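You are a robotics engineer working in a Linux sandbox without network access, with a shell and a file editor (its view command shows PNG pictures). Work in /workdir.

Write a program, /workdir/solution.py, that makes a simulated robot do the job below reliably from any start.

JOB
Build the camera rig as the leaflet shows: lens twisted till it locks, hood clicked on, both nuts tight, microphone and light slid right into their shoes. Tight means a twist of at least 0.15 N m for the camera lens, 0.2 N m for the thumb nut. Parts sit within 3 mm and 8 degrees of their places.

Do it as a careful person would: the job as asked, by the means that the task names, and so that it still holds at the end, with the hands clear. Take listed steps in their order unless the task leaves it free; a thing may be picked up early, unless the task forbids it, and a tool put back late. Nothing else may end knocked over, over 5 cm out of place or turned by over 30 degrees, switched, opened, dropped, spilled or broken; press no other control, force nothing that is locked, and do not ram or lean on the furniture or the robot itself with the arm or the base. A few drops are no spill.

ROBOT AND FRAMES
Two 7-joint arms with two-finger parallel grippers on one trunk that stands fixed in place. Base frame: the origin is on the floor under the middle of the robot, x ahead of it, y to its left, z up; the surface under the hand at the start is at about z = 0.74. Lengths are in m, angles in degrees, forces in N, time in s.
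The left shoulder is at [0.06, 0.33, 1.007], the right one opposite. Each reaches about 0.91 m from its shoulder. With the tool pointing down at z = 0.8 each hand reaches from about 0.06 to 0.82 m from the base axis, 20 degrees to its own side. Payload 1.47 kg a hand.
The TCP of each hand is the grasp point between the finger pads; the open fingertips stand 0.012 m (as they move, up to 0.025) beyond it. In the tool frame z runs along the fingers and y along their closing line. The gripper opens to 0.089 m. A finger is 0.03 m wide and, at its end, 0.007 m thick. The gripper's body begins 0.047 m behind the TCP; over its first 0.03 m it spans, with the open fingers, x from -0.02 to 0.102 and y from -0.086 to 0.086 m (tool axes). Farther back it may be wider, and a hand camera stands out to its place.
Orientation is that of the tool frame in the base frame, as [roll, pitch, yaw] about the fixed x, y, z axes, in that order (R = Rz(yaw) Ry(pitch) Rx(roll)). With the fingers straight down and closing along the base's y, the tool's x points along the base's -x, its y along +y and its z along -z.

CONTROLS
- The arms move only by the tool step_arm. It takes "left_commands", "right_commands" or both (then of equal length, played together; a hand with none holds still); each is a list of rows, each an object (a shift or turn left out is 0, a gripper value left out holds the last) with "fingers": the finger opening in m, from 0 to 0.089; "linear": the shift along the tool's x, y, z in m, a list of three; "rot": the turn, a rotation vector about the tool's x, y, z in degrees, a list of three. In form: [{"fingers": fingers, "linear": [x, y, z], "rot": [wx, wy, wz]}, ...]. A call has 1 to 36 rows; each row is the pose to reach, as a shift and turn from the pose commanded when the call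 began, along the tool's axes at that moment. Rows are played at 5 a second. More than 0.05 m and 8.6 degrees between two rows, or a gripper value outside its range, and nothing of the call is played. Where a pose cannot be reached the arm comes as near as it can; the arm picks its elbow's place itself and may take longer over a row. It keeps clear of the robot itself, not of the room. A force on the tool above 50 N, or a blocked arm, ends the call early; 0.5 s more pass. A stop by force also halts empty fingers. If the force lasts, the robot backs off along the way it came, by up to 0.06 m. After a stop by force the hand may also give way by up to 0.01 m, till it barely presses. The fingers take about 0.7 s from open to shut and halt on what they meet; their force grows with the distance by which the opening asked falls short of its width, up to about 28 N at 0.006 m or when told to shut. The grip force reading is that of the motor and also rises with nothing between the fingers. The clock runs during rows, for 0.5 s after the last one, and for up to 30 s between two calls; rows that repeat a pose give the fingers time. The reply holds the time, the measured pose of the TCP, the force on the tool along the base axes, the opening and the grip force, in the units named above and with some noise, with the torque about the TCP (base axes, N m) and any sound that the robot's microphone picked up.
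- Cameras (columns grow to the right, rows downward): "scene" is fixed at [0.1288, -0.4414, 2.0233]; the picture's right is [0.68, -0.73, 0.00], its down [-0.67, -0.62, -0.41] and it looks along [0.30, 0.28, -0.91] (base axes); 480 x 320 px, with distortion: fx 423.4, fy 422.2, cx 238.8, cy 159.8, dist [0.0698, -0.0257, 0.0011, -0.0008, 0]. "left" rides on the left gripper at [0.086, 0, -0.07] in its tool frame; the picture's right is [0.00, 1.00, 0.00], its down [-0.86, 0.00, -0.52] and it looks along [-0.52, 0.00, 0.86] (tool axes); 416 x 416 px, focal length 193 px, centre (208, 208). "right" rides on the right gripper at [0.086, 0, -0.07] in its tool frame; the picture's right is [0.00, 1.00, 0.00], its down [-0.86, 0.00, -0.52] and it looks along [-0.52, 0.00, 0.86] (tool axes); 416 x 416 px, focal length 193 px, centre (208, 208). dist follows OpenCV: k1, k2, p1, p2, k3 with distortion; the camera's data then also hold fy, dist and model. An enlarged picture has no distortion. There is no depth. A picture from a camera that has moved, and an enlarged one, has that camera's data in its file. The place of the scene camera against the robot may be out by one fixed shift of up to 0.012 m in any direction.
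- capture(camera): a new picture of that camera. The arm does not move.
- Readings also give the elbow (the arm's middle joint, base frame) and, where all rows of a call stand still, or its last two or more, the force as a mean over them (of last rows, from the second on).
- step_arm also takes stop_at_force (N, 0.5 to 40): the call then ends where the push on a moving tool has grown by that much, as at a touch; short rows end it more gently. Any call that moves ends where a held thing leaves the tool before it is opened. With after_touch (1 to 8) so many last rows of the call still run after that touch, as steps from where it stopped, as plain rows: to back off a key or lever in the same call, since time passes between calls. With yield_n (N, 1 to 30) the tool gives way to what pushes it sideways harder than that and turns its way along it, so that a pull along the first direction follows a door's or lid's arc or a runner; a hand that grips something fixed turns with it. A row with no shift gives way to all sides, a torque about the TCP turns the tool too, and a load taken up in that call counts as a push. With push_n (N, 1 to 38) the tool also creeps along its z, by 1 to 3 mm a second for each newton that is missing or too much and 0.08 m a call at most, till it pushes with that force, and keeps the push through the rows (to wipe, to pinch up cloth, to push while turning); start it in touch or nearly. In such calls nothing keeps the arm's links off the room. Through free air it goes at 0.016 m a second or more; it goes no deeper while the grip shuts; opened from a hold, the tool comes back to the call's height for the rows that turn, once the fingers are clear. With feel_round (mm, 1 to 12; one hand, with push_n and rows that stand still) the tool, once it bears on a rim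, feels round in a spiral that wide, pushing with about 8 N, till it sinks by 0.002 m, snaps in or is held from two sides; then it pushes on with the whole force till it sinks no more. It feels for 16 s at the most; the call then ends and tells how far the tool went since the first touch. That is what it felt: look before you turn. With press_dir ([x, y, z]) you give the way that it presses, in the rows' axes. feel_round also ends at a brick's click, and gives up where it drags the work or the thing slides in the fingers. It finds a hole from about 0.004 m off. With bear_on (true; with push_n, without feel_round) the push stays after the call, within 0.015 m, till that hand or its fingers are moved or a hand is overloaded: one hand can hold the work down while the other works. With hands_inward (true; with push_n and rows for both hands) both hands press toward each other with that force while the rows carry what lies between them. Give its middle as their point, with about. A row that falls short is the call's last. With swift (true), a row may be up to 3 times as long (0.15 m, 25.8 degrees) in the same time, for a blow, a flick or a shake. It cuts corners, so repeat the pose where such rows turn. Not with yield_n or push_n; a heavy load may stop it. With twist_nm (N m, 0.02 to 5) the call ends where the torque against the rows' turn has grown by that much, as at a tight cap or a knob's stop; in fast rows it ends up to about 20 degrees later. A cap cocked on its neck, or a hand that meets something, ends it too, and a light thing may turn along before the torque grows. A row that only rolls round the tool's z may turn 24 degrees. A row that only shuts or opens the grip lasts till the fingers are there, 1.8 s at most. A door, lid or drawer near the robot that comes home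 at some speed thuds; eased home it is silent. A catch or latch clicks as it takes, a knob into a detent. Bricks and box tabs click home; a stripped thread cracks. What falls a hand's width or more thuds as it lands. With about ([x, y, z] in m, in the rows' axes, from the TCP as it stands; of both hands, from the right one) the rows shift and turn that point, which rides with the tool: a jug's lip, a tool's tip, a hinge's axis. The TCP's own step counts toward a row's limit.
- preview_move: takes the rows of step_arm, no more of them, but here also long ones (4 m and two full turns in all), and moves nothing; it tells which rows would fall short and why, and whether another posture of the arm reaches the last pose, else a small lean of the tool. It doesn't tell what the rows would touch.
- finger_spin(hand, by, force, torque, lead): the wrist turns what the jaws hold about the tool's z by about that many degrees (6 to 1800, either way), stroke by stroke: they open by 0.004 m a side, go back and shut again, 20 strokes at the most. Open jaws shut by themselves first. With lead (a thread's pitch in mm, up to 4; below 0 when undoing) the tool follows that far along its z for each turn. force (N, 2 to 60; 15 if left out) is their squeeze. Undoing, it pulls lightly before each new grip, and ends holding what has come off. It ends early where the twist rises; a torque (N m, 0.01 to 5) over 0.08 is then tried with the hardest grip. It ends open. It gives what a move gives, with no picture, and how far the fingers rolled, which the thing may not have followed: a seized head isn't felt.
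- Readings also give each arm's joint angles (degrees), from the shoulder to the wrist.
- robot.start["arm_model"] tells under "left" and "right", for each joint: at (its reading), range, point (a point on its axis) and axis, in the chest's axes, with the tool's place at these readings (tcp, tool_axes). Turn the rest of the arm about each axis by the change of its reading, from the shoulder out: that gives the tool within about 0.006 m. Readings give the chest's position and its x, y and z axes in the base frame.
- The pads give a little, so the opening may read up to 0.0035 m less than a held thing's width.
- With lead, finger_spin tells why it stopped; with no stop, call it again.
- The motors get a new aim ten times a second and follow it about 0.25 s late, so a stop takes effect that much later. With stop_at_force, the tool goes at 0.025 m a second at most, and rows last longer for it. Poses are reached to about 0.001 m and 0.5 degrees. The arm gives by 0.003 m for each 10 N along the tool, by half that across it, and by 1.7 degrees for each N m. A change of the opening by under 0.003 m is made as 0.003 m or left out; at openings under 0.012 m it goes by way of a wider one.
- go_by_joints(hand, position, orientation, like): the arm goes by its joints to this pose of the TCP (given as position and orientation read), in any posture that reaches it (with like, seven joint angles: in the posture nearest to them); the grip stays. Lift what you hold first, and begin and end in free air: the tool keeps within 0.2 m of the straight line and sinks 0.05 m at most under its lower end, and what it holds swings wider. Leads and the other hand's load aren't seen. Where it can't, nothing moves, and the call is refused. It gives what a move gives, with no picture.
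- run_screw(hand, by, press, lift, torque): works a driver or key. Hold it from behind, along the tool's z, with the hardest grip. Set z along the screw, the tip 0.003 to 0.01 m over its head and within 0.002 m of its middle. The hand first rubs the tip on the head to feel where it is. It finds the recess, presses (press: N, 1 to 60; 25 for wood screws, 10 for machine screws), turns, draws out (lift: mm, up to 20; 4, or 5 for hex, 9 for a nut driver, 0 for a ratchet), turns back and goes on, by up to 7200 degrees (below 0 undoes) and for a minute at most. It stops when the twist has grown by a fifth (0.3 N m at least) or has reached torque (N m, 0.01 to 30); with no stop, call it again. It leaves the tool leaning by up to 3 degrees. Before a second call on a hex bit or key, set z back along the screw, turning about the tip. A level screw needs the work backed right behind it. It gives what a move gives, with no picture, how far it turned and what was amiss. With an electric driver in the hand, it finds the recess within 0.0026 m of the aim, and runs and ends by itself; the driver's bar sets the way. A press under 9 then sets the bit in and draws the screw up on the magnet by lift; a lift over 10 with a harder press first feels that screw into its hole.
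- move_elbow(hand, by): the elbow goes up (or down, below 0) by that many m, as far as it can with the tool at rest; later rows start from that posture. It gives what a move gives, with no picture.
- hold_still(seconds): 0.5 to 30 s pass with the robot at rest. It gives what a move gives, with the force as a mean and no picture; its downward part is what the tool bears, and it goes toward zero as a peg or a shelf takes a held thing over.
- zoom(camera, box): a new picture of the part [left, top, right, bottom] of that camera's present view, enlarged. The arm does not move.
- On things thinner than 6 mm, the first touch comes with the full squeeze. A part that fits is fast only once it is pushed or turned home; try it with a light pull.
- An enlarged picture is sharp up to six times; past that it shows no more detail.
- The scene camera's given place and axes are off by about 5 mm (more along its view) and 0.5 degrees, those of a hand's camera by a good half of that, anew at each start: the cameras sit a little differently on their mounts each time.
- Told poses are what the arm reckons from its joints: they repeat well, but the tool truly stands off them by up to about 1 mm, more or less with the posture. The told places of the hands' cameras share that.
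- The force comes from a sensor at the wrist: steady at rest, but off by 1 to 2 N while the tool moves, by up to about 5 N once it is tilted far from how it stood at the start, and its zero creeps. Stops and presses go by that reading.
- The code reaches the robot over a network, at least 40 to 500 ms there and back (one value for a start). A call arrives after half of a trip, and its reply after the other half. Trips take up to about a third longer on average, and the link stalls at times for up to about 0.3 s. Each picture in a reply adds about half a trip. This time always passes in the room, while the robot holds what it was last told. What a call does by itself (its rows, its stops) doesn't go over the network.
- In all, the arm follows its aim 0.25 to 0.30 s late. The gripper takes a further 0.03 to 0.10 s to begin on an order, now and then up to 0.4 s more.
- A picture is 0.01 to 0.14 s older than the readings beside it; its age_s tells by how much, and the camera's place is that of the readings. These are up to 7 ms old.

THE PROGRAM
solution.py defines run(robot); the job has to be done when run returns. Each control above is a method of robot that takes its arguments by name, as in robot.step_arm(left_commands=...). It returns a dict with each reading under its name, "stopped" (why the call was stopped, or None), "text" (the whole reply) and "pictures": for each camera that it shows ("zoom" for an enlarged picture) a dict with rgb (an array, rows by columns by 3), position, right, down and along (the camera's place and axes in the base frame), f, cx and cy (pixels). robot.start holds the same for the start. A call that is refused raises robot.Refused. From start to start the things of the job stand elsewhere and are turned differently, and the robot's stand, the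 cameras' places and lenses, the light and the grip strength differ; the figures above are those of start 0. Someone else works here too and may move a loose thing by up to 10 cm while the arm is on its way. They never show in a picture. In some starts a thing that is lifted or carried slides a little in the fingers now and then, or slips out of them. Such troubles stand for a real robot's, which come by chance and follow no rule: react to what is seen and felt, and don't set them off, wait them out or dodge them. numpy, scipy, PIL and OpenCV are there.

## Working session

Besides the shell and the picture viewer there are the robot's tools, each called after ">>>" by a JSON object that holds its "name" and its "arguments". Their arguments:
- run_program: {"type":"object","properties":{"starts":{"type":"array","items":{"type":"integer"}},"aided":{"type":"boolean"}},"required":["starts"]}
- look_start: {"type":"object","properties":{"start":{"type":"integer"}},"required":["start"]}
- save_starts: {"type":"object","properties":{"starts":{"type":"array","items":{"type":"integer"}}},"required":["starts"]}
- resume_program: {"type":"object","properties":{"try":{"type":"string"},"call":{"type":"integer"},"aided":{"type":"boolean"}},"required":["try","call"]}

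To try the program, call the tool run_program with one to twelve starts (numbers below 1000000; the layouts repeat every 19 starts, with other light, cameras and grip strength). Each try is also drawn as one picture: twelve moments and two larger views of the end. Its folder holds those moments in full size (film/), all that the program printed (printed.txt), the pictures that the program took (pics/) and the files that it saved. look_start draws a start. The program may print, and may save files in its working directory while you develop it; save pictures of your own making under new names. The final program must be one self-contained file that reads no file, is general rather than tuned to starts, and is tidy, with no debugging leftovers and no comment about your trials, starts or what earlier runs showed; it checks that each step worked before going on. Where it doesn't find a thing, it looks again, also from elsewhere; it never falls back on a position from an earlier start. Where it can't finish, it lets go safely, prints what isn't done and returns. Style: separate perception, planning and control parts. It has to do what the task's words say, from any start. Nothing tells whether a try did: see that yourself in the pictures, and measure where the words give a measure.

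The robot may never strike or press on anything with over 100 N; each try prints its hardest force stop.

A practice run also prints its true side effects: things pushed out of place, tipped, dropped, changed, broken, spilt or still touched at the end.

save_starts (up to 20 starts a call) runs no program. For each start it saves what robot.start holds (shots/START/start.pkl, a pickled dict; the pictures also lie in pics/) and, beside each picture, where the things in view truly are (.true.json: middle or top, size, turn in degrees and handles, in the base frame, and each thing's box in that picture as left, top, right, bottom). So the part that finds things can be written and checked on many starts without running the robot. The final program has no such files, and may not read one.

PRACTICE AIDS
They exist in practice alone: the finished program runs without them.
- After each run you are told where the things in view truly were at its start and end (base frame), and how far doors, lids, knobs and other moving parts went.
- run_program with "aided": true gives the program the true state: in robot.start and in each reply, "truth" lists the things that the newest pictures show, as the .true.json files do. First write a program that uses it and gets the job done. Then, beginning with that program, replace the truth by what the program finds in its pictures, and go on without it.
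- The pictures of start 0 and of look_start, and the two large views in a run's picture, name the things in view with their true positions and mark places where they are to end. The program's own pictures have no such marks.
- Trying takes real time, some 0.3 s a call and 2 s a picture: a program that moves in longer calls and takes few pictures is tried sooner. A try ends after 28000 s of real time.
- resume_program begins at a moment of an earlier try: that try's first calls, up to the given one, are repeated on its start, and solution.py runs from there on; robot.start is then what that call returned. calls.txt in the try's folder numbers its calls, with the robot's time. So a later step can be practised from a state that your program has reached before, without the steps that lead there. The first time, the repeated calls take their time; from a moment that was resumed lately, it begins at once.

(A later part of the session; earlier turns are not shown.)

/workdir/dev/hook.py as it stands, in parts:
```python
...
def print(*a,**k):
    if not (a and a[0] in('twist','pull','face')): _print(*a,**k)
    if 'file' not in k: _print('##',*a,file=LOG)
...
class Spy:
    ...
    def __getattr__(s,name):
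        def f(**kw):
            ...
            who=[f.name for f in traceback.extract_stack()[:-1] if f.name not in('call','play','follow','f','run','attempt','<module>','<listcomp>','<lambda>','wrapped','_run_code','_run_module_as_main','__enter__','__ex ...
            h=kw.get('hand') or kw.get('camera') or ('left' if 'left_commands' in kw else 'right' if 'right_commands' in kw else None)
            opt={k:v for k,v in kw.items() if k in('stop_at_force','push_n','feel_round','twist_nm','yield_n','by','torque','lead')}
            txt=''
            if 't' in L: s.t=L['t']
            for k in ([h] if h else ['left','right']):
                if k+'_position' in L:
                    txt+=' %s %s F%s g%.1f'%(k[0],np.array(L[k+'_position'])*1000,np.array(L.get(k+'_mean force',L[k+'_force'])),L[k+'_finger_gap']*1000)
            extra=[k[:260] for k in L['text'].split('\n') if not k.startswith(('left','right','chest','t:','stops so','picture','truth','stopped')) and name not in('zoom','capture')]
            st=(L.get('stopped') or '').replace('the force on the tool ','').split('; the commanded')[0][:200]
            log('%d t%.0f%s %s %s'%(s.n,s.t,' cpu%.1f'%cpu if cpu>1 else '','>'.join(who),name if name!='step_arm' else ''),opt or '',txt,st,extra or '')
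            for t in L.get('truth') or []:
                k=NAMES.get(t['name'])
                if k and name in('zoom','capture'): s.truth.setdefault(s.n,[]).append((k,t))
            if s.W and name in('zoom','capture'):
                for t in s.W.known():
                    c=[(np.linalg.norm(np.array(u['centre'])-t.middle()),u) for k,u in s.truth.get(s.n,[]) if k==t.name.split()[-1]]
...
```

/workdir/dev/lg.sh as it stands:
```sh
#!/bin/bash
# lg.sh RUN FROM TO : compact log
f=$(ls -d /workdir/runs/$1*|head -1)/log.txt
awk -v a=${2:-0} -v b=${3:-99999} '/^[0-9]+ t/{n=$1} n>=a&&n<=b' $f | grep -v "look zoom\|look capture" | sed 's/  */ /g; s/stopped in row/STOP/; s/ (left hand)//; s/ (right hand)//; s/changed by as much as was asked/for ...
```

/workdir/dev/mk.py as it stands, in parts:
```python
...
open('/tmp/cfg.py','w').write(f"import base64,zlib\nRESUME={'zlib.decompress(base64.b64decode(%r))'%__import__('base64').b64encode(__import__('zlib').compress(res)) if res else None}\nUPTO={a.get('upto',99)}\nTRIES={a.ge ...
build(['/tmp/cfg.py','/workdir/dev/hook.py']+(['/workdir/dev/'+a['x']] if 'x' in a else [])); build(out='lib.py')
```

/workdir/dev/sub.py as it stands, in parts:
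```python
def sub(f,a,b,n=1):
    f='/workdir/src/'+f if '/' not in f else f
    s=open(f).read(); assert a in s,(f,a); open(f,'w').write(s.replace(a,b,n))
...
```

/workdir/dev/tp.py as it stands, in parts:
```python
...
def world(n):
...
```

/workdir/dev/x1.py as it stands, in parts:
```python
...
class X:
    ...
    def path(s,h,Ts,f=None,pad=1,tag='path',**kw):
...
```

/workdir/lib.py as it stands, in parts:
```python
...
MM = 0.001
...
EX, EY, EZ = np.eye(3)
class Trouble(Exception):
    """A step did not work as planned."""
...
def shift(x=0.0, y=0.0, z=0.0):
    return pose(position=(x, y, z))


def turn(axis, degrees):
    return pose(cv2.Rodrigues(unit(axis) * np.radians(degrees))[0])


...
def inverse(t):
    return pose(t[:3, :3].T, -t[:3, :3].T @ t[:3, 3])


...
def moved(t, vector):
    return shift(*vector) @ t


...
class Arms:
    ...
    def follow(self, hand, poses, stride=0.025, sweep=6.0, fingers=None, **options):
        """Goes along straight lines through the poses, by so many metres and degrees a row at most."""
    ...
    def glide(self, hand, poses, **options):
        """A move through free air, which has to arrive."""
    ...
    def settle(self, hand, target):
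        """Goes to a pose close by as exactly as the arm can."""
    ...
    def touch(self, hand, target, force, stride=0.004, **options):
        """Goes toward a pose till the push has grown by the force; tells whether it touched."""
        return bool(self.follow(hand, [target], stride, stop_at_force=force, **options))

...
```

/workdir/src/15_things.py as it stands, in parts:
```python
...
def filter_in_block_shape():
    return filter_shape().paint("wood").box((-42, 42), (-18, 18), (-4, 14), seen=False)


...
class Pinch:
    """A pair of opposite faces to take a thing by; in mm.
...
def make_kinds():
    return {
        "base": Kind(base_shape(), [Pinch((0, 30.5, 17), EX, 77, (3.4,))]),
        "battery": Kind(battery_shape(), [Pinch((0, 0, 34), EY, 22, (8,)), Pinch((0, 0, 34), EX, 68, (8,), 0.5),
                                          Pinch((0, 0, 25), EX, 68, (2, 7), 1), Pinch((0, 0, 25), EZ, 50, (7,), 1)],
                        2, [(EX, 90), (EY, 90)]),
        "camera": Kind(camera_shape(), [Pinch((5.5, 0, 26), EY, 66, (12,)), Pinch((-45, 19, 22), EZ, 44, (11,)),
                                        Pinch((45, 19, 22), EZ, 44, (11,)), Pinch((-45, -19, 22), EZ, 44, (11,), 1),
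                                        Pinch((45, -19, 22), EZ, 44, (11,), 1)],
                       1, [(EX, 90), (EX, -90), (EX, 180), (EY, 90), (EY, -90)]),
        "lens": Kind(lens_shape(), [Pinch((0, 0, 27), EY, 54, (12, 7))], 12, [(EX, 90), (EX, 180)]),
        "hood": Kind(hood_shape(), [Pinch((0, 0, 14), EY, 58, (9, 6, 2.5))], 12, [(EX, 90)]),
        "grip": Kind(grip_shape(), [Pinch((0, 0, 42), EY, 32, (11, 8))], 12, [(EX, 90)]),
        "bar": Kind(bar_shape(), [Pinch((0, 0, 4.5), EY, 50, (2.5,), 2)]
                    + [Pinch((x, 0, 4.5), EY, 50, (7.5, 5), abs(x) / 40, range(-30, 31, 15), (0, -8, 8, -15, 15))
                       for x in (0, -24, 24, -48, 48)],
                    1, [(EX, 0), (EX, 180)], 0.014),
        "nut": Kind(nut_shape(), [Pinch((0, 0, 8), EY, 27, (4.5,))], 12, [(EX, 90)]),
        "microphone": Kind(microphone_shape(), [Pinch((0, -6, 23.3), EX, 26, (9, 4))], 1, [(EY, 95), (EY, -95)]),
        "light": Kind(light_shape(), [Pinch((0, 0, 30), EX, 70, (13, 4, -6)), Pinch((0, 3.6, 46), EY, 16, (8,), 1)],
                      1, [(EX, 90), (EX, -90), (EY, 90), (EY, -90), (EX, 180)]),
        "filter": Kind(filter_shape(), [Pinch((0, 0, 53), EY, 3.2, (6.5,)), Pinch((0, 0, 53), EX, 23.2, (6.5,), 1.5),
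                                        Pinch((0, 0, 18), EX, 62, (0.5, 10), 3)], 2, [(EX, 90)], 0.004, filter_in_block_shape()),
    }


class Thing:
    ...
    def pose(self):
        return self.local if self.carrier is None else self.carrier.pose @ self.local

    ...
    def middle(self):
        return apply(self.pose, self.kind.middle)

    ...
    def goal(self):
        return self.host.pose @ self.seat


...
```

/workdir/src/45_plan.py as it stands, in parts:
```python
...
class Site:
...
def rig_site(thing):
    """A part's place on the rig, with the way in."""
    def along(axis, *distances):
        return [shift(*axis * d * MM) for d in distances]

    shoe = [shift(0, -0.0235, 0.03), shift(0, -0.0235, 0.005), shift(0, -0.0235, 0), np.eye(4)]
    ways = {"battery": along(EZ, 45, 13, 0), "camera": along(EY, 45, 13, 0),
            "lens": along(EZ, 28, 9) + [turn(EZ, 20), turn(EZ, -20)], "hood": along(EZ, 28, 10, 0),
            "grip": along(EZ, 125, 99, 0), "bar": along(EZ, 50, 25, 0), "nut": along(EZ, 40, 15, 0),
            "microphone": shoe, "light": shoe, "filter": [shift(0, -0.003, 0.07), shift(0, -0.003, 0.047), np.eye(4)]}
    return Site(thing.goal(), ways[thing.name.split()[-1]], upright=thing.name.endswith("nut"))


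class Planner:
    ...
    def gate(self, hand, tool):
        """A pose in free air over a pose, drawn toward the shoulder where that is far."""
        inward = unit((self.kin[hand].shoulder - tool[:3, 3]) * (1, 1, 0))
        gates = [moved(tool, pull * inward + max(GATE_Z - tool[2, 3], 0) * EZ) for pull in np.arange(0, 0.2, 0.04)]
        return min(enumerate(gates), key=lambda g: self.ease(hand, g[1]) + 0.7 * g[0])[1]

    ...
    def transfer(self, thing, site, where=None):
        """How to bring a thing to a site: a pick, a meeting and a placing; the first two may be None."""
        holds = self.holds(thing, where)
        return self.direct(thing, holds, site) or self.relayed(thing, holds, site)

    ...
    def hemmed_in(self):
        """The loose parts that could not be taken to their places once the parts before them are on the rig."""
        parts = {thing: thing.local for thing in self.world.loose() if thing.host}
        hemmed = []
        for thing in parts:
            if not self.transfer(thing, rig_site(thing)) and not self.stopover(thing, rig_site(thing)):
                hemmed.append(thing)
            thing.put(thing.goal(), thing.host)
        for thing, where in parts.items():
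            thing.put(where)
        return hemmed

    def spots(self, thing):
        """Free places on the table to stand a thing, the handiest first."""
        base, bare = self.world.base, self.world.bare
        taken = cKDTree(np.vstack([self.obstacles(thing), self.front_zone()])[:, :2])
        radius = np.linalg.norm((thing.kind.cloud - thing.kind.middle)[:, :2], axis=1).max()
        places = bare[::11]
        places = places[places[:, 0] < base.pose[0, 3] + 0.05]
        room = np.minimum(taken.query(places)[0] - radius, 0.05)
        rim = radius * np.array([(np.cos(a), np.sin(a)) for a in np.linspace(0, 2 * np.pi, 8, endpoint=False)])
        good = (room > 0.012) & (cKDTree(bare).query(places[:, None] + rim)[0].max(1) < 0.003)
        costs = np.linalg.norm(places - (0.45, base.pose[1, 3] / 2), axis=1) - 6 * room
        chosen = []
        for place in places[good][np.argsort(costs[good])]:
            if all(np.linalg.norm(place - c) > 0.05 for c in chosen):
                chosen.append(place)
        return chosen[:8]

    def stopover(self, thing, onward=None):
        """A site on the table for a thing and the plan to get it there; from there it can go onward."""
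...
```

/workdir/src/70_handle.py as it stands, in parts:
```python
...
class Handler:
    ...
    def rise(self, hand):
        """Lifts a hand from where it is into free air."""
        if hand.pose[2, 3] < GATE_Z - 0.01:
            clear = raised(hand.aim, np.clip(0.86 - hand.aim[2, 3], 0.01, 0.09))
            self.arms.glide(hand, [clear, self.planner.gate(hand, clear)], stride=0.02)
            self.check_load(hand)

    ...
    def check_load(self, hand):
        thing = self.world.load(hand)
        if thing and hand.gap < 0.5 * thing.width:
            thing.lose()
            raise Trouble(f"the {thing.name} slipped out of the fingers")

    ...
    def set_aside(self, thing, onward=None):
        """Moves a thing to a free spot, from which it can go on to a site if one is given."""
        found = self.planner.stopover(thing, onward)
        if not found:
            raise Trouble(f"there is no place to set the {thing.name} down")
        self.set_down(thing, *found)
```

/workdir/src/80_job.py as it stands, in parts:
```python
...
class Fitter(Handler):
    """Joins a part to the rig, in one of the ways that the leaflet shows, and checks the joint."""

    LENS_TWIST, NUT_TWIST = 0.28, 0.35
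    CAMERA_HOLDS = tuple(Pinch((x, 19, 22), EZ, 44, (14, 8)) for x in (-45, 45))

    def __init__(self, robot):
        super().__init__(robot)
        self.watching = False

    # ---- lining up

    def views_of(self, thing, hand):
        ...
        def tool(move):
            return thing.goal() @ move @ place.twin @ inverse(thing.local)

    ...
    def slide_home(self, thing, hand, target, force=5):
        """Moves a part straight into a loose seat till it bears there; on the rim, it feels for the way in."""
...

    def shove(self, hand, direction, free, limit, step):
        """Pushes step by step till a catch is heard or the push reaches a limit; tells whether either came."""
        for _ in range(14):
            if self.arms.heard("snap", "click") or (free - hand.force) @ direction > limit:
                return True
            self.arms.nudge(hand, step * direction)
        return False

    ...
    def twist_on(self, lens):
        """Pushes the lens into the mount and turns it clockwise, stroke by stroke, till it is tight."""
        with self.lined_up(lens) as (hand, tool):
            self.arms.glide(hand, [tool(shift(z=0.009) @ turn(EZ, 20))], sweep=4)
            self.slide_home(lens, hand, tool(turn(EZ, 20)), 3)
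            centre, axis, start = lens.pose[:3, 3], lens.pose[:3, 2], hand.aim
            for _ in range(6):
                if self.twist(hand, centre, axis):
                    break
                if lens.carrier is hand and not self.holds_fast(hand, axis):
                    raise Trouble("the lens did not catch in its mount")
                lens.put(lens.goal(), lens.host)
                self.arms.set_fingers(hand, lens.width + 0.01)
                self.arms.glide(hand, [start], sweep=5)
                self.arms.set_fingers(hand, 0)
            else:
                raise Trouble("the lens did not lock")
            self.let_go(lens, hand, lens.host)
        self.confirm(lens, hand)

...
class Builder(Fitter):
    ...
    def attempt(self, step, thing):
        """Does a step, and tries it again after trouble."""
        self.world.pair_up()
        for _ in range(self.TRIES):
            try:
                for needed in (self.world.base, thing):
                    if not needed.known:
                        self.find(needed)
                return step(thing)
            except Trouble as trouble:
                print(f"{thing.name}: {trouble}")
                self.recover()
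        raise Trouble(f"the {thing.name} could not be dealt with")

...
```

```bash
cd /workdir && for r in 024_start0 025_start0 034_start1 034_start2 034_start3 034_start4; do echo == $r; grep -n "twist_on>\|slide_home>press" runs/$r/log.txt | sed 's/  */ /g; s/changed by as much as was asked/force/' | cut -c1-180 | head -12; done; cat runs/037_start13/printed.txt | tail -20; ls runs/037_start13
```

```text
== 024_start0
20:133 t268 twist_on>line_up>glide l [ 469.3 -127.7 791.6] F[-0.2 -0.3 -0.9] g53.1 
24:135 t270 twist_on>line_up>glide l [ 477. -129.8 797.2] F[-0.1 0. -1.1] g53.1 
25:136 t272 twist_on>line_up>touch {'stop_at_force': 5} l [ 492. -132.2 796.1] F[-0.7 0.6 -1.1] g53.1 stopped in row 6 (left hand): force 
29:138 t274 twist_on>line_up>settle l [ 493.7 -133.9 798.9] F[-9.3 2.2 1.4] g53.1 
30:139 t275 twist_on>line_up>settle l [ 499.3 -132.5 800.4] F[-9.4 2. 2.4] g53.1 
31:140 t276 twist_on>line_up>settle l [ 499.6 -132.5 800.7] F[-10.5 1.7 3.9] g53.1 
32:141 t277 twist_on>line_up>settle l [ 501.7 -132.5 798.4] F[-8.4 -1. 1.8] g53.1 
33:142 t279 _run_code>twist_on>glide l [ 499.5 -128.5 799. ] F[-3.3 -1. 1.7] g53.1 
34:143 t280 twist_on>slide_home>touch {'stop_at_force': 3} l [ 500.1 -128.3 798.4] F[-1.1 -1.7 0.5] g53.1 stopped in row 3 (left hand): force 
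35:144 t284 twist_on>slide_home>press {'push_n': 8, 'feel_round': 3} l [ 509.3 -131.4 808. ] F[-6.54 -0.04 2.19] g53.1 stopped in row 5 (left hand): it sank and bears again, or is 
36:145 t285 twist_on>slide_home>touch {'stop_at_force': 3} l [ 509.2 -131.5 807.9] F[-1.6 0.1 -0.1] g53.1 stopped in row 2 (left hand): force 
38:147 t290 _run_code>twist_on>set_fingers l [ 504.2 -142.3 812.2] F[-0.78 0.2 -0.1 ] g63.3 
== 025_start0
20:133 t268 twist_on>line_up>glide l [ 469.6 -127.9 791.7] F[-0.4 0.1 -1. ] g53.1 
24:135 t269 twist_on>line_up>glide l [ 470.3 -127.3 791.8] F[-0.4 0. -1.3] g53.1 
25:136 t271 twist_on>line_up>touch {'stop_at_force': 5} l [ 489.8 -129.8 791.1] F[ 0. -0.1 -1.2] g53.1 
29:138 t273 twist_on>line_up>settle l [ 488.9 -130.3 789.8] F[-0.4 -0.1 -1.2] g53.1 
30:139 t274 twist_on>line_up>settle l [ 489. -130.4 789.5] F[-0.4 0.1 -1.3] g53.1 
31:140 t275 twist_on>line_up>settle l [ 489.3 -130.2 790.1] F[-0.1 0.1 -1.3] g53.1 
32:141 t276 twist_on>line_up>settle l [ 489.3 -130.1 789.4] F[-0.1 -0.4 -1.1] g53.1 
33:142 t278 twist_on>glide l [ 489.2 -128. 789. ] F[-0.3 -0.4 -1.2] g53.1 
34:143 t280 twist_on>slide_home>touch {'stop_at_force': 3} l [ 496.7 -129.3 790.1] F[-0.6 -0.5 -0.2] g53.1 stopped in row 5 (left hand): force 
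36:145 t284 twist_on>set_fingers l [ 496.1 -132.7 790.6] F[-0.33 -0.29 -0.56] g63.3 
37:146 t287 twist_on>glide l [ 496.3 -129.3 790. ] F[-0.4 -0.1 -0.3] g63.3 
38:147 t289 twist_on>set_fingers l [ 496.6 -129.2 790.1] F[-0.39 -0.2 -0.25] g53.6 
== 034_start1
184:138 t273 twist_on>lined_up>glide l [ 515.6 -109.7 793.9] F[ 0.2 -0.3 -1.8] g53.7 
191:143 t282 cpu2.2 twist_on>lined_up>glide l [ 514.5 -110.3 795. ] F[ 0. -0.4 -1.8] g53.7 
192:144 t284 twist_on>lined_up>touch {'stop_at_force': 4} l [ 533.7 -110.1 795.1] F[ 0.4 -0.3 -2.2] g53.7 
197:147 t288 cpu2.0 twist_on>lined_up>settle l [ 534. -109.7 794.6] F[ 0.1 -0.3 -2.1] g53.7 
198:148 t289 twist_on>lined_up>settle l [ 533.7 -111. 795.3] F[ 0.3 -0.3 -1.8] g53.7 
199:149 t291 twist_on>lined_up>settle l [ 534.1 -110.6 794.9] F[ 0.1 -0.5 -2. ] g53.7 
200:150 t293 twist_on>glide l [ 534.1 -107.6 794.2] F[ 0.1 -0.6 -2. ] g53.7 
201:151 t295 twist_on>slide_home>touch {'stop_at_force': 3} l [ 542.3 -107.6 794.3] F[-0.4 -0.4 -1.3] g53.7 stopped in row 4 (left hand): force 
204:153 t300 twist_on>holds_fast>nudge l [ 541.3 -112.8 794. ] F[ 4.19 -0.9 -2.17] g53.7 
206:154 t302 twist_on>holds_fast>nudge l [ 541.5 -112.8 794.2] F[ 1.35 -0.49 -2.72] g53.7 
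207:155 t304 twist_on>set_fingers l [ 541.6 -112.9 794.4] F[ 0.23 -0.11 -0.9 ] g63.9 
208:156 t306 twist_on>glide l [ 541.3 -107.2 794.1] F[ 0. -0.2 -0.7] g63.9 
== 034_start2
209:158 t285 twist_on>lined_up>glide l [499.9 -29.1 790.6] F[-0.2 0.5 -1.3] g53.2 
216:163 t293 cpu1.4 twist_on>lined_up>glide l [500.3 -29.5 792.6] F[-0.4 -0.1 -1.4] g53.2 
217:164 t295 twist_on>lined_up>touch {'stop_at_force': 4} l [519.6 -29.4 792.6] F[ 0. 0.2 -1.3] g53.2 
222:167 t298 cpu1.2 twist_on>lined_up>settle l [518.9 -29.4 792.5] F[-0.5 0.1 -1.5] g53.2 
223:168 t299 twist_on>lined_up>settle l [518.5 -30.5 793. ] F[-0.4 0.5 -1.6] g53.2 
224:169 t300 twist_on>lined_up>settle l [518.7 -29. 792.6] F[-0.4 0.1 -1.2] g53.2 
225:170 t302 twist_on>glide l [518.7 -27. 793.4] F[-0.3 0.2 -1.1] g53.2 
226:171 t303 twist_on>slide_home>touch {'stop_at_force': 3} l [528.2 -27.4 794. ] F[-1.2 0.1 -1. ] g53.2 stopped in row 5 (left hand): force 
229:173 t309 twist_on>holds_fast>nudge l [526.9 -31.9 790.9] F[ 3.61 -0.4 -1.55] g53.2 
231:174 t310 twist_on>holds_fast>nudge l [527.8 -32.5 791. ] F[-1.54 0.64 -0.2 ] g53.2 
232:175 t311 twist_on>set_fingers l [527.8 -32.6 791.1] F[-0.39 0.41 -0.15] g63.1 
233:176 t314 twist_on>glide l [528.3 -26.8 794. ] F[-0.4 0.1 -0.1] g63.1 
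== 034_start3
226:173 t290 twist_on>lined_up>glide l [ 532.2 -105.2 797.2] F[-1.6 0.1 -1.8] g53.6 
233:178 t297 cpu1.5 twist_on>lined_up>glide l [ 532.9 -104.5 797.3] F[-1.6 0. -1.9] g53.6 
234:179 t299 twist_on>lined_up>touch {'stop_at_force': 4} l [ 551.7 -104. 797. ] F[-1.6 -0.3 -1.8] g53.6 
239:182 t301 cpu1.4 twist_on>lined_up>settle l [ 551.7 -103.9 797.1] F[-1.6 -0.2 -1.8] g53.6 
240:183 t303 twist_on>glide l [ 552.3 -100. 796.6] F[-1.3 0.5 -1.4] g53.6 
241:184 t305 twist_on>slide_home>touch {'stop_at_force': 3} l [ 560.9 -100.2 795.5] F[-2.1 0.4 -2.7] g53.6 stopped in row 4 (left hand): force 
244:186 t310 twist_on>holds_fast>nudge l [ 560.2 -107.2 795.7] F[ 1.96 -0.03 -5.12] g53.6 
246:187 t312 twist_on>holds_fast>nudge l [ 560.3 -107.2 795.8] F[-4.07 3.4 -2.66] g53.6 
247:188 t313 twist_on>set_fingers l [ 560.3 -107.4 795.9] F[-2.1 0.16 -1.21] g63.6 
248:189 t315 twist_on>glide l [ 561.1 -100. 797.2] F[-1.2 0.5 -0.2] g63.6 
249:190 t317 twist_on>set_fingers l [ 561. -100.2 797.3] F[-1.32 0.47 -0.06] g54.0 
== 034_start4
183:137 t258 twist_on>lined_up>glide l [ 517.4 -133.4 793.5] F[ 0. -0.4 -1.3] g53.6 
190:142 t268 cpu2.1 twist_on>lined_up>glide l [ 517.6 -130.8 794.4] F[ 0.1 -0.1 -1.2] g53.6 
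191:143 t270 twist_on>lined_up>touch {'stop_at_force': 4} l [ 536.7 -129.5 795. ] F[ 0.2 -0.1 -1.1] g53.6 
196:146 t273 cpu1.2 twist_on>lined_up>settle l [ 537. -129.6 794.2] F[ 0.2 -0.2 -1. ] g53.6 
197:147 t275 twist_on>glide l [ 536.9 -127.1 793.4] F[ 0.3 -0.3 -1. ] g53.6 
198:148 t277 twist_on>slide_home>touch {'stop_at_force': 3} l [ 545.8 -126.4 793.2] F[-0.8 -0.2 -0.9] g53.6 stopped in row 4 (left hand): force 
201:150 t282 twist_on>holds_fast>nudge l [ 545.1 -131.9 793.4] F[ 3.5 -1.25 -3.77] g53.6 
203:151 t284 twist_on>holds_fast>nudge l [ 545.8 -132.2 793.4] F[-0.16 -0.18 -2.69] g53.6 
204:152 t285 twist_on>set_fingers l [ 546.1 -132.1 793.7] F[ 0.18 -0.37 -0.72] g64.0 
205:153 t288 twist_on>glide l [ 546.1 -126.2 793.5] F[ 0.2 -0.1 0. ] g63.6 
206:154 t290 twist_on>set_fingers l [ 545.7 -126.6 793.5] F[ 0.11 -0.32 0.1 ] g52.8 
lost []
lens: the left hand did not get to its pose (it fell short)
lens: the left hand did not get to its pose (it fell short)
lens: the left hand did not get to its pose (it fell short)
bar: there is no place to set the bar down
bar: there is no place to set the bar down
bar: there is no place to set the bar down
bar: there is no place to set the bar down
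filter: the fingers did not close on the filter as expected
filter: the fingers did not close on the filter as expected
filter: the fingers did not close on the filter as expected
filter: the fingers did not close on the filter as expected
lens: the lens did not go into its place
lens: the lens did not go into its place
lens: the lens did not go into its place
lens: the base does not show where it was
GAVE UP the lens could not be dealt with
real 2435 cpu 638
calls.txt
film
film.png
fit
log.txt
ov
pics
printed.txt
solution.py
state00.pkl
state01.pkl
state02.pkl
state03.pkl
state04.pkl
```

```bash
cd /workdir && sed -n 117,124p runs/037_start13/calls.txt | cut -c1-400; grep -n "^119 \|^120 \|^114 " runs/037_start13/log.txt | cut -c1-600; grep -h "out of reach" runs/*/log.txt | cut -c1-420 | head -5; grep -l "fell short" runs/*/log.txt
```

```text
117 231.3 s step_arm
118 234.7 s go_by_joints
119 236.3 s step_arm
120 237.2 s step_arm
121 238.0 s step_arm
122 238.8 s step_arm
123 242.4 s step_arm
124 243.3 s step_arm
154:114 t199 let_go>back_off>glide    l [650.3 -45.9 875. ] F[ 0.2  0.2 -0.2] g52.8  
162:119 t236 travel>rise>glide    l [650.5 -45.3 951.5] F[ 0.5 -0.1 -0.5] g52.5  
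163:120 t237 travel>rise>glide    l [650.2 -44.4 956.8] F[ 0.   0.3 -0.6] g52.8  
left hand out of reach, approached as far as the arm can: row 6 (row 6: the arm would meet the other arm; short by 0.009 m and 0.0 degrees)
runs/022_start0/log.txt
runs/025_start0/log.txt
runs/037_start13/log.txt
```

```bash
cd /workdir && grep -h -B2 -A3 "slide_home>press" runs/02[6-9]*/log.txt runs/03[0-6]*/log.txt | grep -v "look\|locate" | sed 's/  */ /g; s/changed by as much as was asked/force/; s/stop_at_force/saf/' | cut -c1-230 | head -60; echo; grep -c "slide_home>touch" runs/02[6-9]*/log.txt runs/03[0-6]*/log.txt | tr '\n' ' '
```

```text
180 t354 click_on>settle l [ 457.1 -125.6 792.4] F[-0.6 -0.3 -0.1] g57.5 
181 t356 click_on>slide_home>touch {'saf': 6} l [ 459.6 -126.2 792.3] F[-0.1 0.5 0. ] g57.5 stopped in row 3 (left hand): force 
182 t373 click_on>slide_home>press {'push_n': 8, 'feel_round': 3} l [ 464.8 -126.3 793.2] F[-7.95 0.72 0.75] g57.5 ['the left tool went since the first touch: [0.0052, 0.0001, 0.0007]']
183 t374 click_on>slide_home>touch {'saf': 6} l [ 464.8 -126.5 793.3] F[-9.7 1.6 -1.2] g57.5 
184 t376 click_on>shove>nudge l [ 465.2 -127.1 793.1] F[-12.67 2.63 -0.46] g57.5 
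185 t378 click_on>shove>nudge l [ 466.5 -128.2 793. ] F[-15.01 3.19 0.28] g57.5 
--
220 t441 drop_in>line_up>settle r [580.1 -38.4 907.4] F[-0.2 -0.1 -0.3] g31.3 
221 t443 drop_in>slide_home>touch {'saf': 6} r [579.8 -39. 900.9] F[-0.4 -0.3 -0.2] g30.8 stopped in row 4 (right hand): force 
222 t452 drop_in>slide_home>press {'push_n': 8, 'feel_round': 3} r [578.6 -39.1 820.9] F[-0.72 -0.23 0.51] g30.8 ['the right tool went since the first touch: [-0.001, -0.0004, -0.08]']
223 t454 drop_in>slide_home>touch {'saf': 6} r [579.2 -39. 807.4] F[-0.6 0.1 3. ] g30.8 
224 t455 drop_in>let_go>set_fingers r [578.2 -39.8 805.4] F[-0.41 0.14 0.52] g40.7 
225 t457 let_go>back_off>glide r [590.5 -49.4 863.8] F[-0.2 0.2 0. ] g40.7 
--
270 t550 drop_in>line_up>settle r [ 557.9 -141.5 870.6] F[-0.5 0.1 -2.6] g49.9 
271 t552 drop_in>slide_home>touch {'saf': 6} r [ 558.3 -142. 854.4] F[-0.2 -0.7 -1.8] g49.9 stopped in row 7 (right hand): force 
272 t556 drop_in>slide_home>press {'push_n': 8, 'feel_round': 3} r [ 558.6 -143. 845.4] F[-1.7 -1.37 3.75] g49.9 stopped in row 5 (right hand): it sank and bears again, or is held from two sides ['the right tool went since the fir
273 t557 drop_in>slide_home>touch {'saf': 6} r [ 559. -142.6 845.4] F[-1.8 -0.3 2.7] g49.9 
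274 t559 drop_in>let_go>set_fingers r [ 558.8 -142.6 845.5] F[-0.59 0.06 -0.3 ] g59.1 
275 t561 let_go>back_off>glide r [ 558. -143.2 903.2] F[-0.6 0.3 0.2] g59.1 
--
73 t137 drop_in>lined_up>settle r [ 649.5 -107.1 816.6] F[ 0.5 -0.5 -1.3] g22.1 
74 t139 drop_in>slide_home>touch {'saf': 5} r [ 650.2 -107.5 807.3] F[ 0.8 -0.6 -1.9] g22.1 stopped in row 5 (right hand): force 
75 t157 drop_in>slide_home>press {'push_n': 8, 'feel_round': 3} r [ 649. -104.5 802.7] F[-0.11 -1.58 5.93] g22.8 ['the right tool went since the first touch: [-0.0011, 0.0026, -0.0004]']
76 t159 slide_home>relax>nudge r [ 648.1 -105.1 802.7] F[ 2.81 1.94 -0.3 ] g22.4 
77 t161 slide_home>relax>nudge r [ 648.2 -105.2 802.7] F[1.4 1.53 1.32] g22.4 
78 t162 slide_home>relax>nudge r [ 648.3 -105.2 802.7] F[0.96 0.55 0.34] g22.4 

runs/026_start0/log.txt:0 runs/027_start0/log.txt:7 runs/028_start0/log.txt:0 runs/029_start0/log.txt:0 runs/030_start0/log.txt:2 runs/031_start0/log.txt:0 runs/032_start0/log.txt:1 runs/033_start0/log.txt:1 runs/034_start1/log.txt:3 runs/034_start2/log.txt:3 runs/034_start3/log.txt:3 runs/034_start4/log.txt:3 runs/035_start1/log.txt:3 runs/035_start2/log.txt:2 runs/035_start3/log.txt:2 runs/035_start4/log.txt:2 runs/035_start5/log.txt:2 runs/035_start6/log.txt:2 runs/036_start3/log.txt:0 
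```

```bash
cd /workdir && cat dev/sub.py && python3 - <<'E'
import sys; sys.path.insert(0,'dev')
from sub import *
sub('src/70_handle.py','''            self.arms.glide(hand, [clear, self.planner.gate(hand, clear)], stride=0.02)
''','''            self.arms.follow(hand, [clear, self.planner.gate(hand, clear)], stride=0.02)
''')
sub('src/70_handle.py','"""Lifts a hand from where it is into free air."""','"""Lifts a hand from where it is into free air, as far as its posture lets it."""')
sub('src/45_plan.py','''"lens": along(EZ, 28, 9) + [turn(EZ, 20), turn(EZ, -20)],''','''"lens": along(EZ, 28, 9, 0) + [turn(EZ, -40)],''')
sub('src/45_plan.py','''            if not self.transfer(thing, rig_site(thing)) and not self.stopover(thing, rig_site(thing)):
''','''            if not (thing.kind.holder or self.transfer(thing, rig_site(thing)) or self.stopover(thing, rig_site(thing))):
''')
sub('src/45_plan.py','''        good = (room > 0.012) & (cKDTree(bare).query(places[:, None] + rim)[0].max(1) < 0.003)
''','''        good = (room > 0.012) & (cKDTree(bare).query(places[:, None] + rim)[0].max(1) < 0.003)
        if thing.carrier is None and thing.pose[2, 2] > 0.9:
            good &= np.linalg.norm(places - thing.middle()[:2], axis=1) > 0.04
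''')
sub('src/15_things.py''','''Pinch((0, 0, 53), EX, 23.2, (6.5,), 1.5),
                                        Pinch((0, 0, 18), EX, 62, (0.5, 10), 3)], 2, [(EX, 90)], 0.004, filter_in_block_shape()),''','''Pinch((0, 0, 53), EX, 23.2, (6.5,), 1.5)],
                       2, [(EX, 90)], 0.004, filter_in_block_shape()),''')
sub('src/80_job.py','''            self.arms.glide(hand, [tool(shift(z=0.009) @ turn(EZ, 20))], sweep=4)
            self.slide_home(lens, hand, tool(turn(EZ, 20)), 3)
''','''            self.tap_in(lens, hand, tool)
''')
sub('src/80_job.py','''    def shove(self,''','''    def tap_in(self, thing, hand, tool):
        """Eases a part into a bore that can't take a firm push; after each tap on the rim it tries beside that."""
        for aside in self.SPIRAL:
            self.arms.settle(hand, tool(shift(*aside, 0.008)))
            outside = hand.aim
            self.arms.touch(hand, moved(outside, -0.012 * thing.goal()[:3, 2]), 2.5, 0.001)
            self.check_load(hand)
            print("face", (inverse(thing.goal()) @ thing.pose)[:3, 3] * 1000, hand.force)
            if (inverse(thing.goal()) @ thing.pose)[2, 3] < 0.0022:
                return
            self.arms.glide(hand, [outside], stride=0.002)
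        raise Trouble(f"the {thing.name} did not go into its place")

    def shove(self,''')
sub('src/80_job.py','''    CAMERA_HOLDS =''','''    SPIRAL = [0.55 * MM * np.sqrt(k) * np.array([np.cos(2.4 * k), np.sin(2.4 * k)]) for k in (0, *range(3, 18))]
    CAMERA_HOLDS =''')
sub('src/80_job.py','''                for needed in (self.world.base, thing):
''','''                for load in map(self.world.load, self.world.hands):
                    if load not in (None, thing):
                        self.set_aside(load)
                for needed in (self.world.base, thing):
''')
sub('dev/hook.py',"if not k.startswith(('left','right','chest','t:','stops so','picture','truth','stopped')) and","if ('out of reach' in k or not k.startswith(('left','right','chest','t:','stops so','picture','truth','stopped'))) and")
E
python3 dev/mk.py tries=4 && python3 -c "import solution"
```

```text
def sub(f,a,b,n=1):
    f='/workdir/src/'+f if '/' not in f else f
    s=open(f).read(); assert a in s,(f,a); open(f,'w').write(s.replace(a,b,n))
def between(f,a,b,new):
    f='/workdir/src/'+f; s=open(f).read(); i=s.index(a); j=s.index(b,i) if b else len(s); open(f,'w').write(s[:i]+new+s[j:])
```

>>> {"name": "run_program", "arguments": {"starts": [1,5,7,8], "aided": true}}

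```text
start 1: the program ran to its end; ended at 1461 s after 537 calls; force stops 0; side effects: none; picture: runs/038_start1/film.png
truly, at the start (base frame, m): rig base middle [0.617, -0.11, 0.793], turned -90.0 degrees; video camera middle [0.448, 0.002, 0.765], turned -175.0 degrees; battery pack middle [0.505, -0.094, 0.765], turned -20.0 degrees; top bar middle [0.745, -0.051, 0.762], turned -96.0 degrees; wooden grip middle [0.422, 0.177, 0.777], turned -57.0 degrees; wooden grip middle [0.596, 0.111, 0.777], turned 0.0 degrees; shotgun microphone middle [0.409, 0.097, 0.758], turned -40.0 degrees; video light middle [0.56, -0.292, 0.77], turned 88.0 degrees; amber filter middle [0.627, -0.337, 0.774], turned -105.0 degrees; camera lens middle [0.422, -0.134, 0.764], turned -87.0 degrees; lens hood middle [0.417, -0.376, 0.751], turned 104.0 degrees; thumb nut middle [0.56, 0.064, 0.747], turned 11.0 degrees; thumb nut middle [0.527, 0.132, 0.747], turned -3.0 degrees; large sail middle [0.455, -0.459, 0.784], turned -90.0 degrees
truly, at the end (base frame, m): rig base middle [0.621, -0.112, 0.793], turned -91.0 degrees; video camera middle [0.6, -0.111, 0.787], turned -91.0 degrees; battery pack middle [0.653, -0.112, 0.778], turned -91.0 degrees; top bar middle [0.603, -0.112, 0.835], turned -91.0 degrees; wooden grip middle [0.606, -0.003, 0.79], turned -59.0 degrees; wooden grip middle [0.602, -0.219, 0.79], turned 60.0 degrees; shotgun microphone middle [0.612, -0.064, 0.854], turned -91.0 degrees; video light middle [0.613, -0.16, 0.866], turned -91.0 degrees; amber filter middle [0.607, -0.16, 0.883], turned -91.0 degrees; camera lens middle [0.556, -0.11, 0.786], turned 89.0 degrees; lens hood middle [0.528, -0.11, 0.786], turned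 -91.0 degrees; thumb nut middle [0.602, -0.22, 0.843], turned 45.0 degrees; thumb nut middle [0.606, -0.004, 0.843], turned -45.0 degrees; bar rest middle [0.745, -0.051, 0.747], turned -96.0 degrees; filter block middle [0.626, -0.337, 0.749], turned -104.0 degrees; rig leaflet middle [0.903, -0.093, 0.873], turned -89.0 degrees
lost []
left nut: the left nut is not where it was
real 1886 cpu 202

start 5: the program ran to its end; ended at 275 s after 142 calls; force stops 0; side effects: none; picture: runs/038_start5/film.png
truly, at the start (base frame, m): rig base middle [0.714, -0.074, 0.793], turned -87.0 degrees; video camera middle [0.522, -0.031, 0.765], turned -98.0 degrees; battery pack middle [0.834, -0.331, 0.765], turned -103.0 degrees; top bar middle [0.835, -0.111, 0.762], turned -93.0 degrees; wooden grip middle [0.612, -0.132, 0.777], turned 6.0 degrees; wooden grip middle [0.619, -0.016, 0.777], turned 92.0 degrees; shotgun microphone middle [0.503, 0.097, 0.758], turned -43.0 degrees; video light middle [0.591, -0.33, 0.77], turned 14.0 degrees; amber filter middle [0.704, -0.304, 0.774], turned -111.0 degrees; camera lens middle [0.546, -0.141, 0.764], turned -92.0 degrees; lens hood middle [0.521, -0.255, 0.751], turned 164.0 degrees; thumb nut middle [0.585, 0.076, 0.747], turned 48.0 degrees; thumb nut middle [0.58, 0.186, 0.747], turned 171.0 degrees; large sail middle [0.555, -0.459, 0.784], turned -90.0 degrees; large sail middle [0.555, -0.514, 0.784], turned -90.0 degrees; filter block middle [0.703, -0.303, 0.749], turned -111.0 degrees
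truly, at the end (base frame, m): rig base middle [0.714, -0.075, 0.793], turned -87.0 degrees; video camera middle [0.715, -0.075, 0.795], turned -87.0 degrees; battery pack middle [0.755, -0.072, 0.78], turned -87.0 degrees; top bar middle [0.835, -0.111, 0.762], turned -93.0 degrees; wooden grip middle [0.612, -0.132, 0.777], turned 6.0 degrees; wooden grip middle [0.619, -0.016, 0.777], turned 92.0 degrees; shotgun microphone middle [0.503, 0.097, 0.758], turned -43.0 degrees; video light middle [0.591, -0.33, 0.77], turned 14.0 degrees; amber filter middle [0.704, -0.304, 0.774], turned -111.0 degrees; camera lens middle [0.546, -0.141, 0.764], turned -92.0 degrees; lens hood middle [0.521, -0.255, 0.751], turned 164.0 degrees; thumb nut middle [0.585, 0.076, 0.747], turned 48.0 degrees; thumb nut middle [0.58, 0.186, 0.747], turned 171.0 degrees; large sail middle [0.555, -0.459, 0.784], turned -90.0 degrees; large sail middle [0.555, -0.514, 0.784], turned -90.0 degrees; filter block middle [0.703, -0.303, 0.749], turned -111.0 degrees
lost []
camera: it slipped
camera: there is no place to set the camera down
camera: there is no place to set the camera down
camera: there is no place to set the camera down
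GAVE UP the camera could not be dealt with
real 267 cpu 28

start 7: the program ran to its end; ended at 1590 s after 632 calls; force stops 0; side effects: rig mic is still touched; picture: runs/038_start7/film.png
truly, at the start (base frame, m): rig base middle [0.638, -0.124, 0.793], turned -90.0 degrees; video camera middle [0.404, -0.023, 0.765], turned -117.0 degrees; battery pack middle [0.523, -0.116, 0.765], turned 146.0 degrees; top bar middle [0.745, -0.01, 0.762], turned -92.0 degrees; wooden grip middle [0.4, 0.144, 0.777], turned -146.0 degrees; wooden grip middle [0.574, 0.108, 0.777], turned 152.0 degrees; shotgun microphone middle [0.397, 0.086, 0.758], turned 97.0 degrees; video light middle [0.479, -0.316, 0.77], turned -80.0 degrees; amber filter middle [0.559, -0.316, 0.774], turned -58.0 degrees; camera lens middle [0.437, -0.139, 0.764], turned 157.0 degrees; lens hood middle [0.39, -0.346, 0.751], turned 59.0 degrees; thumb nut middle [0.518, 0.05, 0.747], turned 87.0 degrees; thumb nut middle [0.499, 0.152, 0.747], turned -71.0 degrees; filter block middle [0.558, -0.317, 0.749], turned -58.0 degrees; large sail middle [0.455, -0.458, 0.784], turned -90.0 degrees
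truly, at the end (base frame, m): rig base middle [0.642, -0.126, 0.793], turned -91.0 degrees; video camera middle [0.621, -0.125, 0.787], turned -92.0 degrees; battery pack middle [0.674, -0.126, 0.778], turned 89.0 degrees; top bar middle [0.625, -0.125, 0.835], turned -91.0 degrees; wooden grip middle [0.627, -0.017, 0.79], turned -148.0 degrees; wooden grip middle [0.622, -0.233, 0.79], turned 180.0 degrees; shotgun microphone middle [0.609, -0.077, 0.977], turned -91.0 degrees; video light middle [0.479, -0.316, 0.77], turned -80.0 degrees; amber filter middle [0.559, -0.316, 0.774], turned -58.0 degrees; camera lens middle [0.577, -0.124, 0.786], turned 88.0 degrees; lens hood middle [0.549, -0.123, 0.786], turned -92.0 degrees; thumb nut middle [0.622, -0.233, 0.843], turned 50.0 degrees; thumb nut middle [0.627, -0.017, 0.843], turned -116.0 degrees; bar rest middle [0.745, -0.01, 0.747], turned -92.0 degrees; rig leaflet middle [0.895, -0.144, 0.873], turned -90.0 degrees; filter block middle [0.558, -0.317, 0.749], turned -58.0 degrees
lost []
battery: it slipped
microphone: the microphone did not go into its shoe
microphone: the microphone did not go into its shoe
microphone: the microphone did not go into its shoe
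microphone: the microphone did not go into its shoe
GAVE UP the microphone could not be dealt with
real 2100 cpu 196

start 8: the program ran to its end; ended at 1363 s after 606 calls; force stops 0; side effects: rig mic is still touched; picture: runs/038_start8/film.png
truly, at the start (base frame, m): rig base middle [0.621, -0.105, 0.793], turned -95.0 degrees; video camera middle [0.438, -0.024, 0.765], turned -4.0 degrees; battery pack middle [0.44, -0.34, 0.765], turned -45.0 degrees; top bar middle [0.739, -0.078, 0.762], turned -91.0 degrees; wooden grip middle [0.663, 0.106, 0.777], turned -86.0 degrees; wooden grip middle [0.562, 0.17, 0.777], turned -131.0 degrees; shotgun microphone middle [0.404, 0.062, 0.758], turned 85.0 degrees; video light middle [0.515, -0.375, 0.77], turned 97.0 degrees; amber filter middle [0.676, -0.369, 0.774], turned -121.0 degrees; camera lens middle [0.494, -0.135, 0.764], turned -159.0 degrees; lens hood middle [0.408, -0.216, 0.751], turned -83.0 degrees; thumb nut middle [0.496, 0.057, 0.747], turned -144.0 degrees; thumb nut middle [0.469, 0.137, 0.747], turned -91.0 degrees; large sail middle [0.455, -0.458, 0.784], turned -90.0 degrees; large sail middle [0.455, -0.513, 0.784], turned -90.0 degrees; long mast middle [0.62, -0.465, 0.813], turned -90.0 degrees
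truly, at the end (base frame, m): rig base middle [0.621, -0.107, 0.793], turned -95.0 degrees; video camera middle [0.601, -0.106, 0.787], turned -95.0 degrees; battery pack middle [0.653, -0.11, 0.778], turned -95.0 degrees; top bar middle [0.604, -0.105, 0.835], turned -95.0 degrees; wooden grip middle [0.595, -0.213, 0.79], turned 179.0 degrees; wooden grip middle [0.614, 0.002, 0.79], turned -108.0 degrees; shotgun microphone middle [0.591, -0.055, 0.981], turned -95.0 degrees; video light middle [0.515, -0.375, 0.77], turned 97.0 degrees; amber filter middle [0.676, -0.369, 0.774], turned -121.0 degrees; camera lens middle [0.557, -0.102, 0.786], turned -95.0 degrees; lens hood middle [0.529, -0.099, 0.786], turned -95.0 degrees; thumb nut middle [0.594, -0.213, 0.843], turned -169.0 degrees; thumb nut middle [0.614, 0.002, 0.843], turned -131.0 degrees; bar rest middle [0.739, -0.078, 0.747], turned -91.0 degrees; rig leaflet middle [0.9, -0.145, 0.873], turned -85.0 degrees; filter block middle [0.675, -0.368, 0.749], turned -121.0 degrees
lost []
microphone: the microphone did not go into its shoe
microphone: the microphone did not go into its shoe
microphone: the microphone did not go into its shoe
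microphone: the microphone did not go into its shoe
GAVE UP the microphone could not be dealt with
real 1876 cpu 165
```

```bash
cd /workdir; for d in runs/03[3-8]*; do echo $d $(tail -1 $d/printed.txt) $(tail -1 $d/calls.txt); done; nproc; grep -n "##\|STATE" runs/038_start1/log.txt | grep -v "twist\|face\|pull" | cut -c1-100 | tr '\n' ';'
```

```text
runs/033_start0 real 129 cpu 30 464 1196.2 s zoom
runs/034_start1 AttributeError: 'Thing' object has no attribute 'aim' 167 326.1 s step_arm
runs/034_start2 AttributeError: 'Thing' object has no attribute 'aim' 179 320.9 s step_arm
runs/034_start3 AttributeError: 'Thing' object has no attribute 'aim' 194 324.0 s step_arm
runs/034_start4 AttributeError: 'Thing' object has no attribute 'aim' 156 294.9 s step_arm
runs/035_start1 real 469 cpu 54 240 486.5 s step_arm
runs/035_start2 real 523 cpu 59 343 546.4 s capture
runs/035_start3 real 407 cpu 50 279 440.1 s step_arm
runs/035_start4 real 399 cpu 44 237 424.5 s step_arm
runs/035_start5 real 530 cpu 50 271 569.7 s step_arm
runs/035_start6 real 444 cpu 46 259 499.3 s step_arm
runs/036_start3 real 6 cpu 1 167 264.6 s step_arm
runs/037_start1 lost []
runs/037_start13 real 2435 cpu 638 426 802.1 s step_arm
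runs/037_start2 camera: there is no free way for the left arm
runs/037_start5 left grip: the left grip does not show in the fingers
runs/037_start7 battery: it slipped
runs/037_start8 lost []
runs/038_start1 real 1886 cpu 202 537 1460.6 s zoom
runs/038_start5 real 267 cpu 28 142 274.3 s capture
runs/038_start7 real 2100 cpu 196 631 1590.0 s step_arm
runs/038_start8 real 1876 cpu 165 606 1363.3 s step_arm
2
61:## lost [];62:STATE 0 call 47;63:STATE 1 call 47;103:STATE 2 call 75;161:STATE 3 call 118;162:STATE 4 call 118;238:STATE 5 call 169;301:STATE 6 call 218;345:STATE 7 call 250;388:STATE 8 call 281;433:STATE 9 call 314;446:## left nut: the left nut is not where it was;507:STATE 10 call 370;556:STATE 11 call 407;628:STATE 12 call 467;679:STATE 13 call 506;723:STATE 14 call 537;724:## real 1886 cpu 202;tail: cannot open 'runs/037_start1/calls.txt' for reading: No such file or directory
tail: cannot open 'runs/037_start2/calls.txt' for reading: No such file or directory
tail: cannot open 'runs/037_start5/calls.txt' for reading: No such file or directory
tail: cannot open 'runs/037_start7/calls.txt' for reading: No such file or directory
tail: cannot open 'runs/037_start8/calls.txt' for reading: No such file or directory
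```

```bash
cd /workdir && W=230 dev/lg.sh 038_start5 110 142; grep -n "STATE" runs/038_start7/log.txt runs/038_start8/log.txt | grep "STATE 11"
```

```text
110 t228 scan>travel>swing go_by_joints r [604.9 -76.1 998.8] F[ 0.1 -0.3 0.3] g0.0 
111 t230 find>scan>set_fingers r [604.9 -76.8 999.3] F[-0.08 -0.64 0.16] g87.6 
113 t232 scan>travel>swing go_by_joints r [ 692.8 -187.2 999.2] F[-0.1 -0.4 0.1] g87.6 
115 t234 scan>travel>swing go_by_joints r [ 515.1 -186.7 999.1] F[-0.3 -0.8 0.1] g87.6 
 find camera 0.26 (array([846.99, -68.43, 776.38]), 86, np.float64(-0.1))
117 t241 cpu3.7 park>travel>swing go_by_joints r [ 329.7 -420.4 1100. ] F[-0.7 -0.4 0. ] g87.6 
118 t244 scan>travel>swing go_by_joints l [ 365.8 171.3 1003.4] F[ 0.1 -0.3 0.4] g87.6 
120 t246 scan>travel>swing go_by_joints l [ 516. 171.5 1003. ] F[ 0. -0.6 0.5] g87.6 
122 t249 scan>travel>swing go_by_joints l [673.8 170.9 998.8] F[ 0.2 -0.7 0.7] g87.6 
124 t251 scan>travel>swing go_by_joints l [673.2 -18.4 999.3] F[ 0.2 -0.6 0.2] g87.6 
126 t254 scan>travel>swing go_by_joints l [ 515.9 -19.1 1002.5] F[ 0.1 -0.6 0.1] g87.6 
128 t256 scan>travel>swing go_by_joints l [ 365.5 -18.8 1003.2] F[ 0.7 -0.5 0.2] g87.6 
130 t259 park>travel>swing go_by_joints l [ 329.7 420.3 1099.8] F[ 0.1 -0.6 0.3] g87.6 
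131 t261 scan>travel>swing go_by_joints r [ 365.2 -401.4 1002.4] F[ 0.1 -0.5 0.1] g87.6 
133 t264 scan>travel>swing go_by_joints r [ 515.7 -400.1 1002.7] F[-0.2 -0.5 -0.5] g87.6 
135 t266 scan>travel>swing go_by_joints r [ 672.9 -400.8 998.9] F[-0.4 -0.8 0.3] g87.6 
137 t268 scan>travel>swing go_by_joints r [ 672.6 -210.4 998.9] F[-0.7 -0.4 0.4] g87.6 
139 t272 scan>travel>swing go_by_joints r [ 516.4 -210.5 1002.7] F[-0.3 -0.6 0.1] g87.6 
141 t274 scan>travel>swing go_by_joints r [ 365.8 -210.4 1002.4] F[-0.5 -0.7 -0.1] g87.6 
 find camera 0.37 (array([ 816.43, -111.25, 789.93]), 90, np.float64(-1.0))
 plan camera None None
## camera: there is no place to set the camera down
 plan camera None None
## camera: there is no place to set the camera down
 plan camera None None
## camera: there is no place to set the camera down
## GAVE UP the camera could not be dealt with
## real 267 cpu 28
runs/038_start7/log.txt:559:STATE 11 call 416
runs/038_start8/log.txt:536:STATE 11 call 393
```

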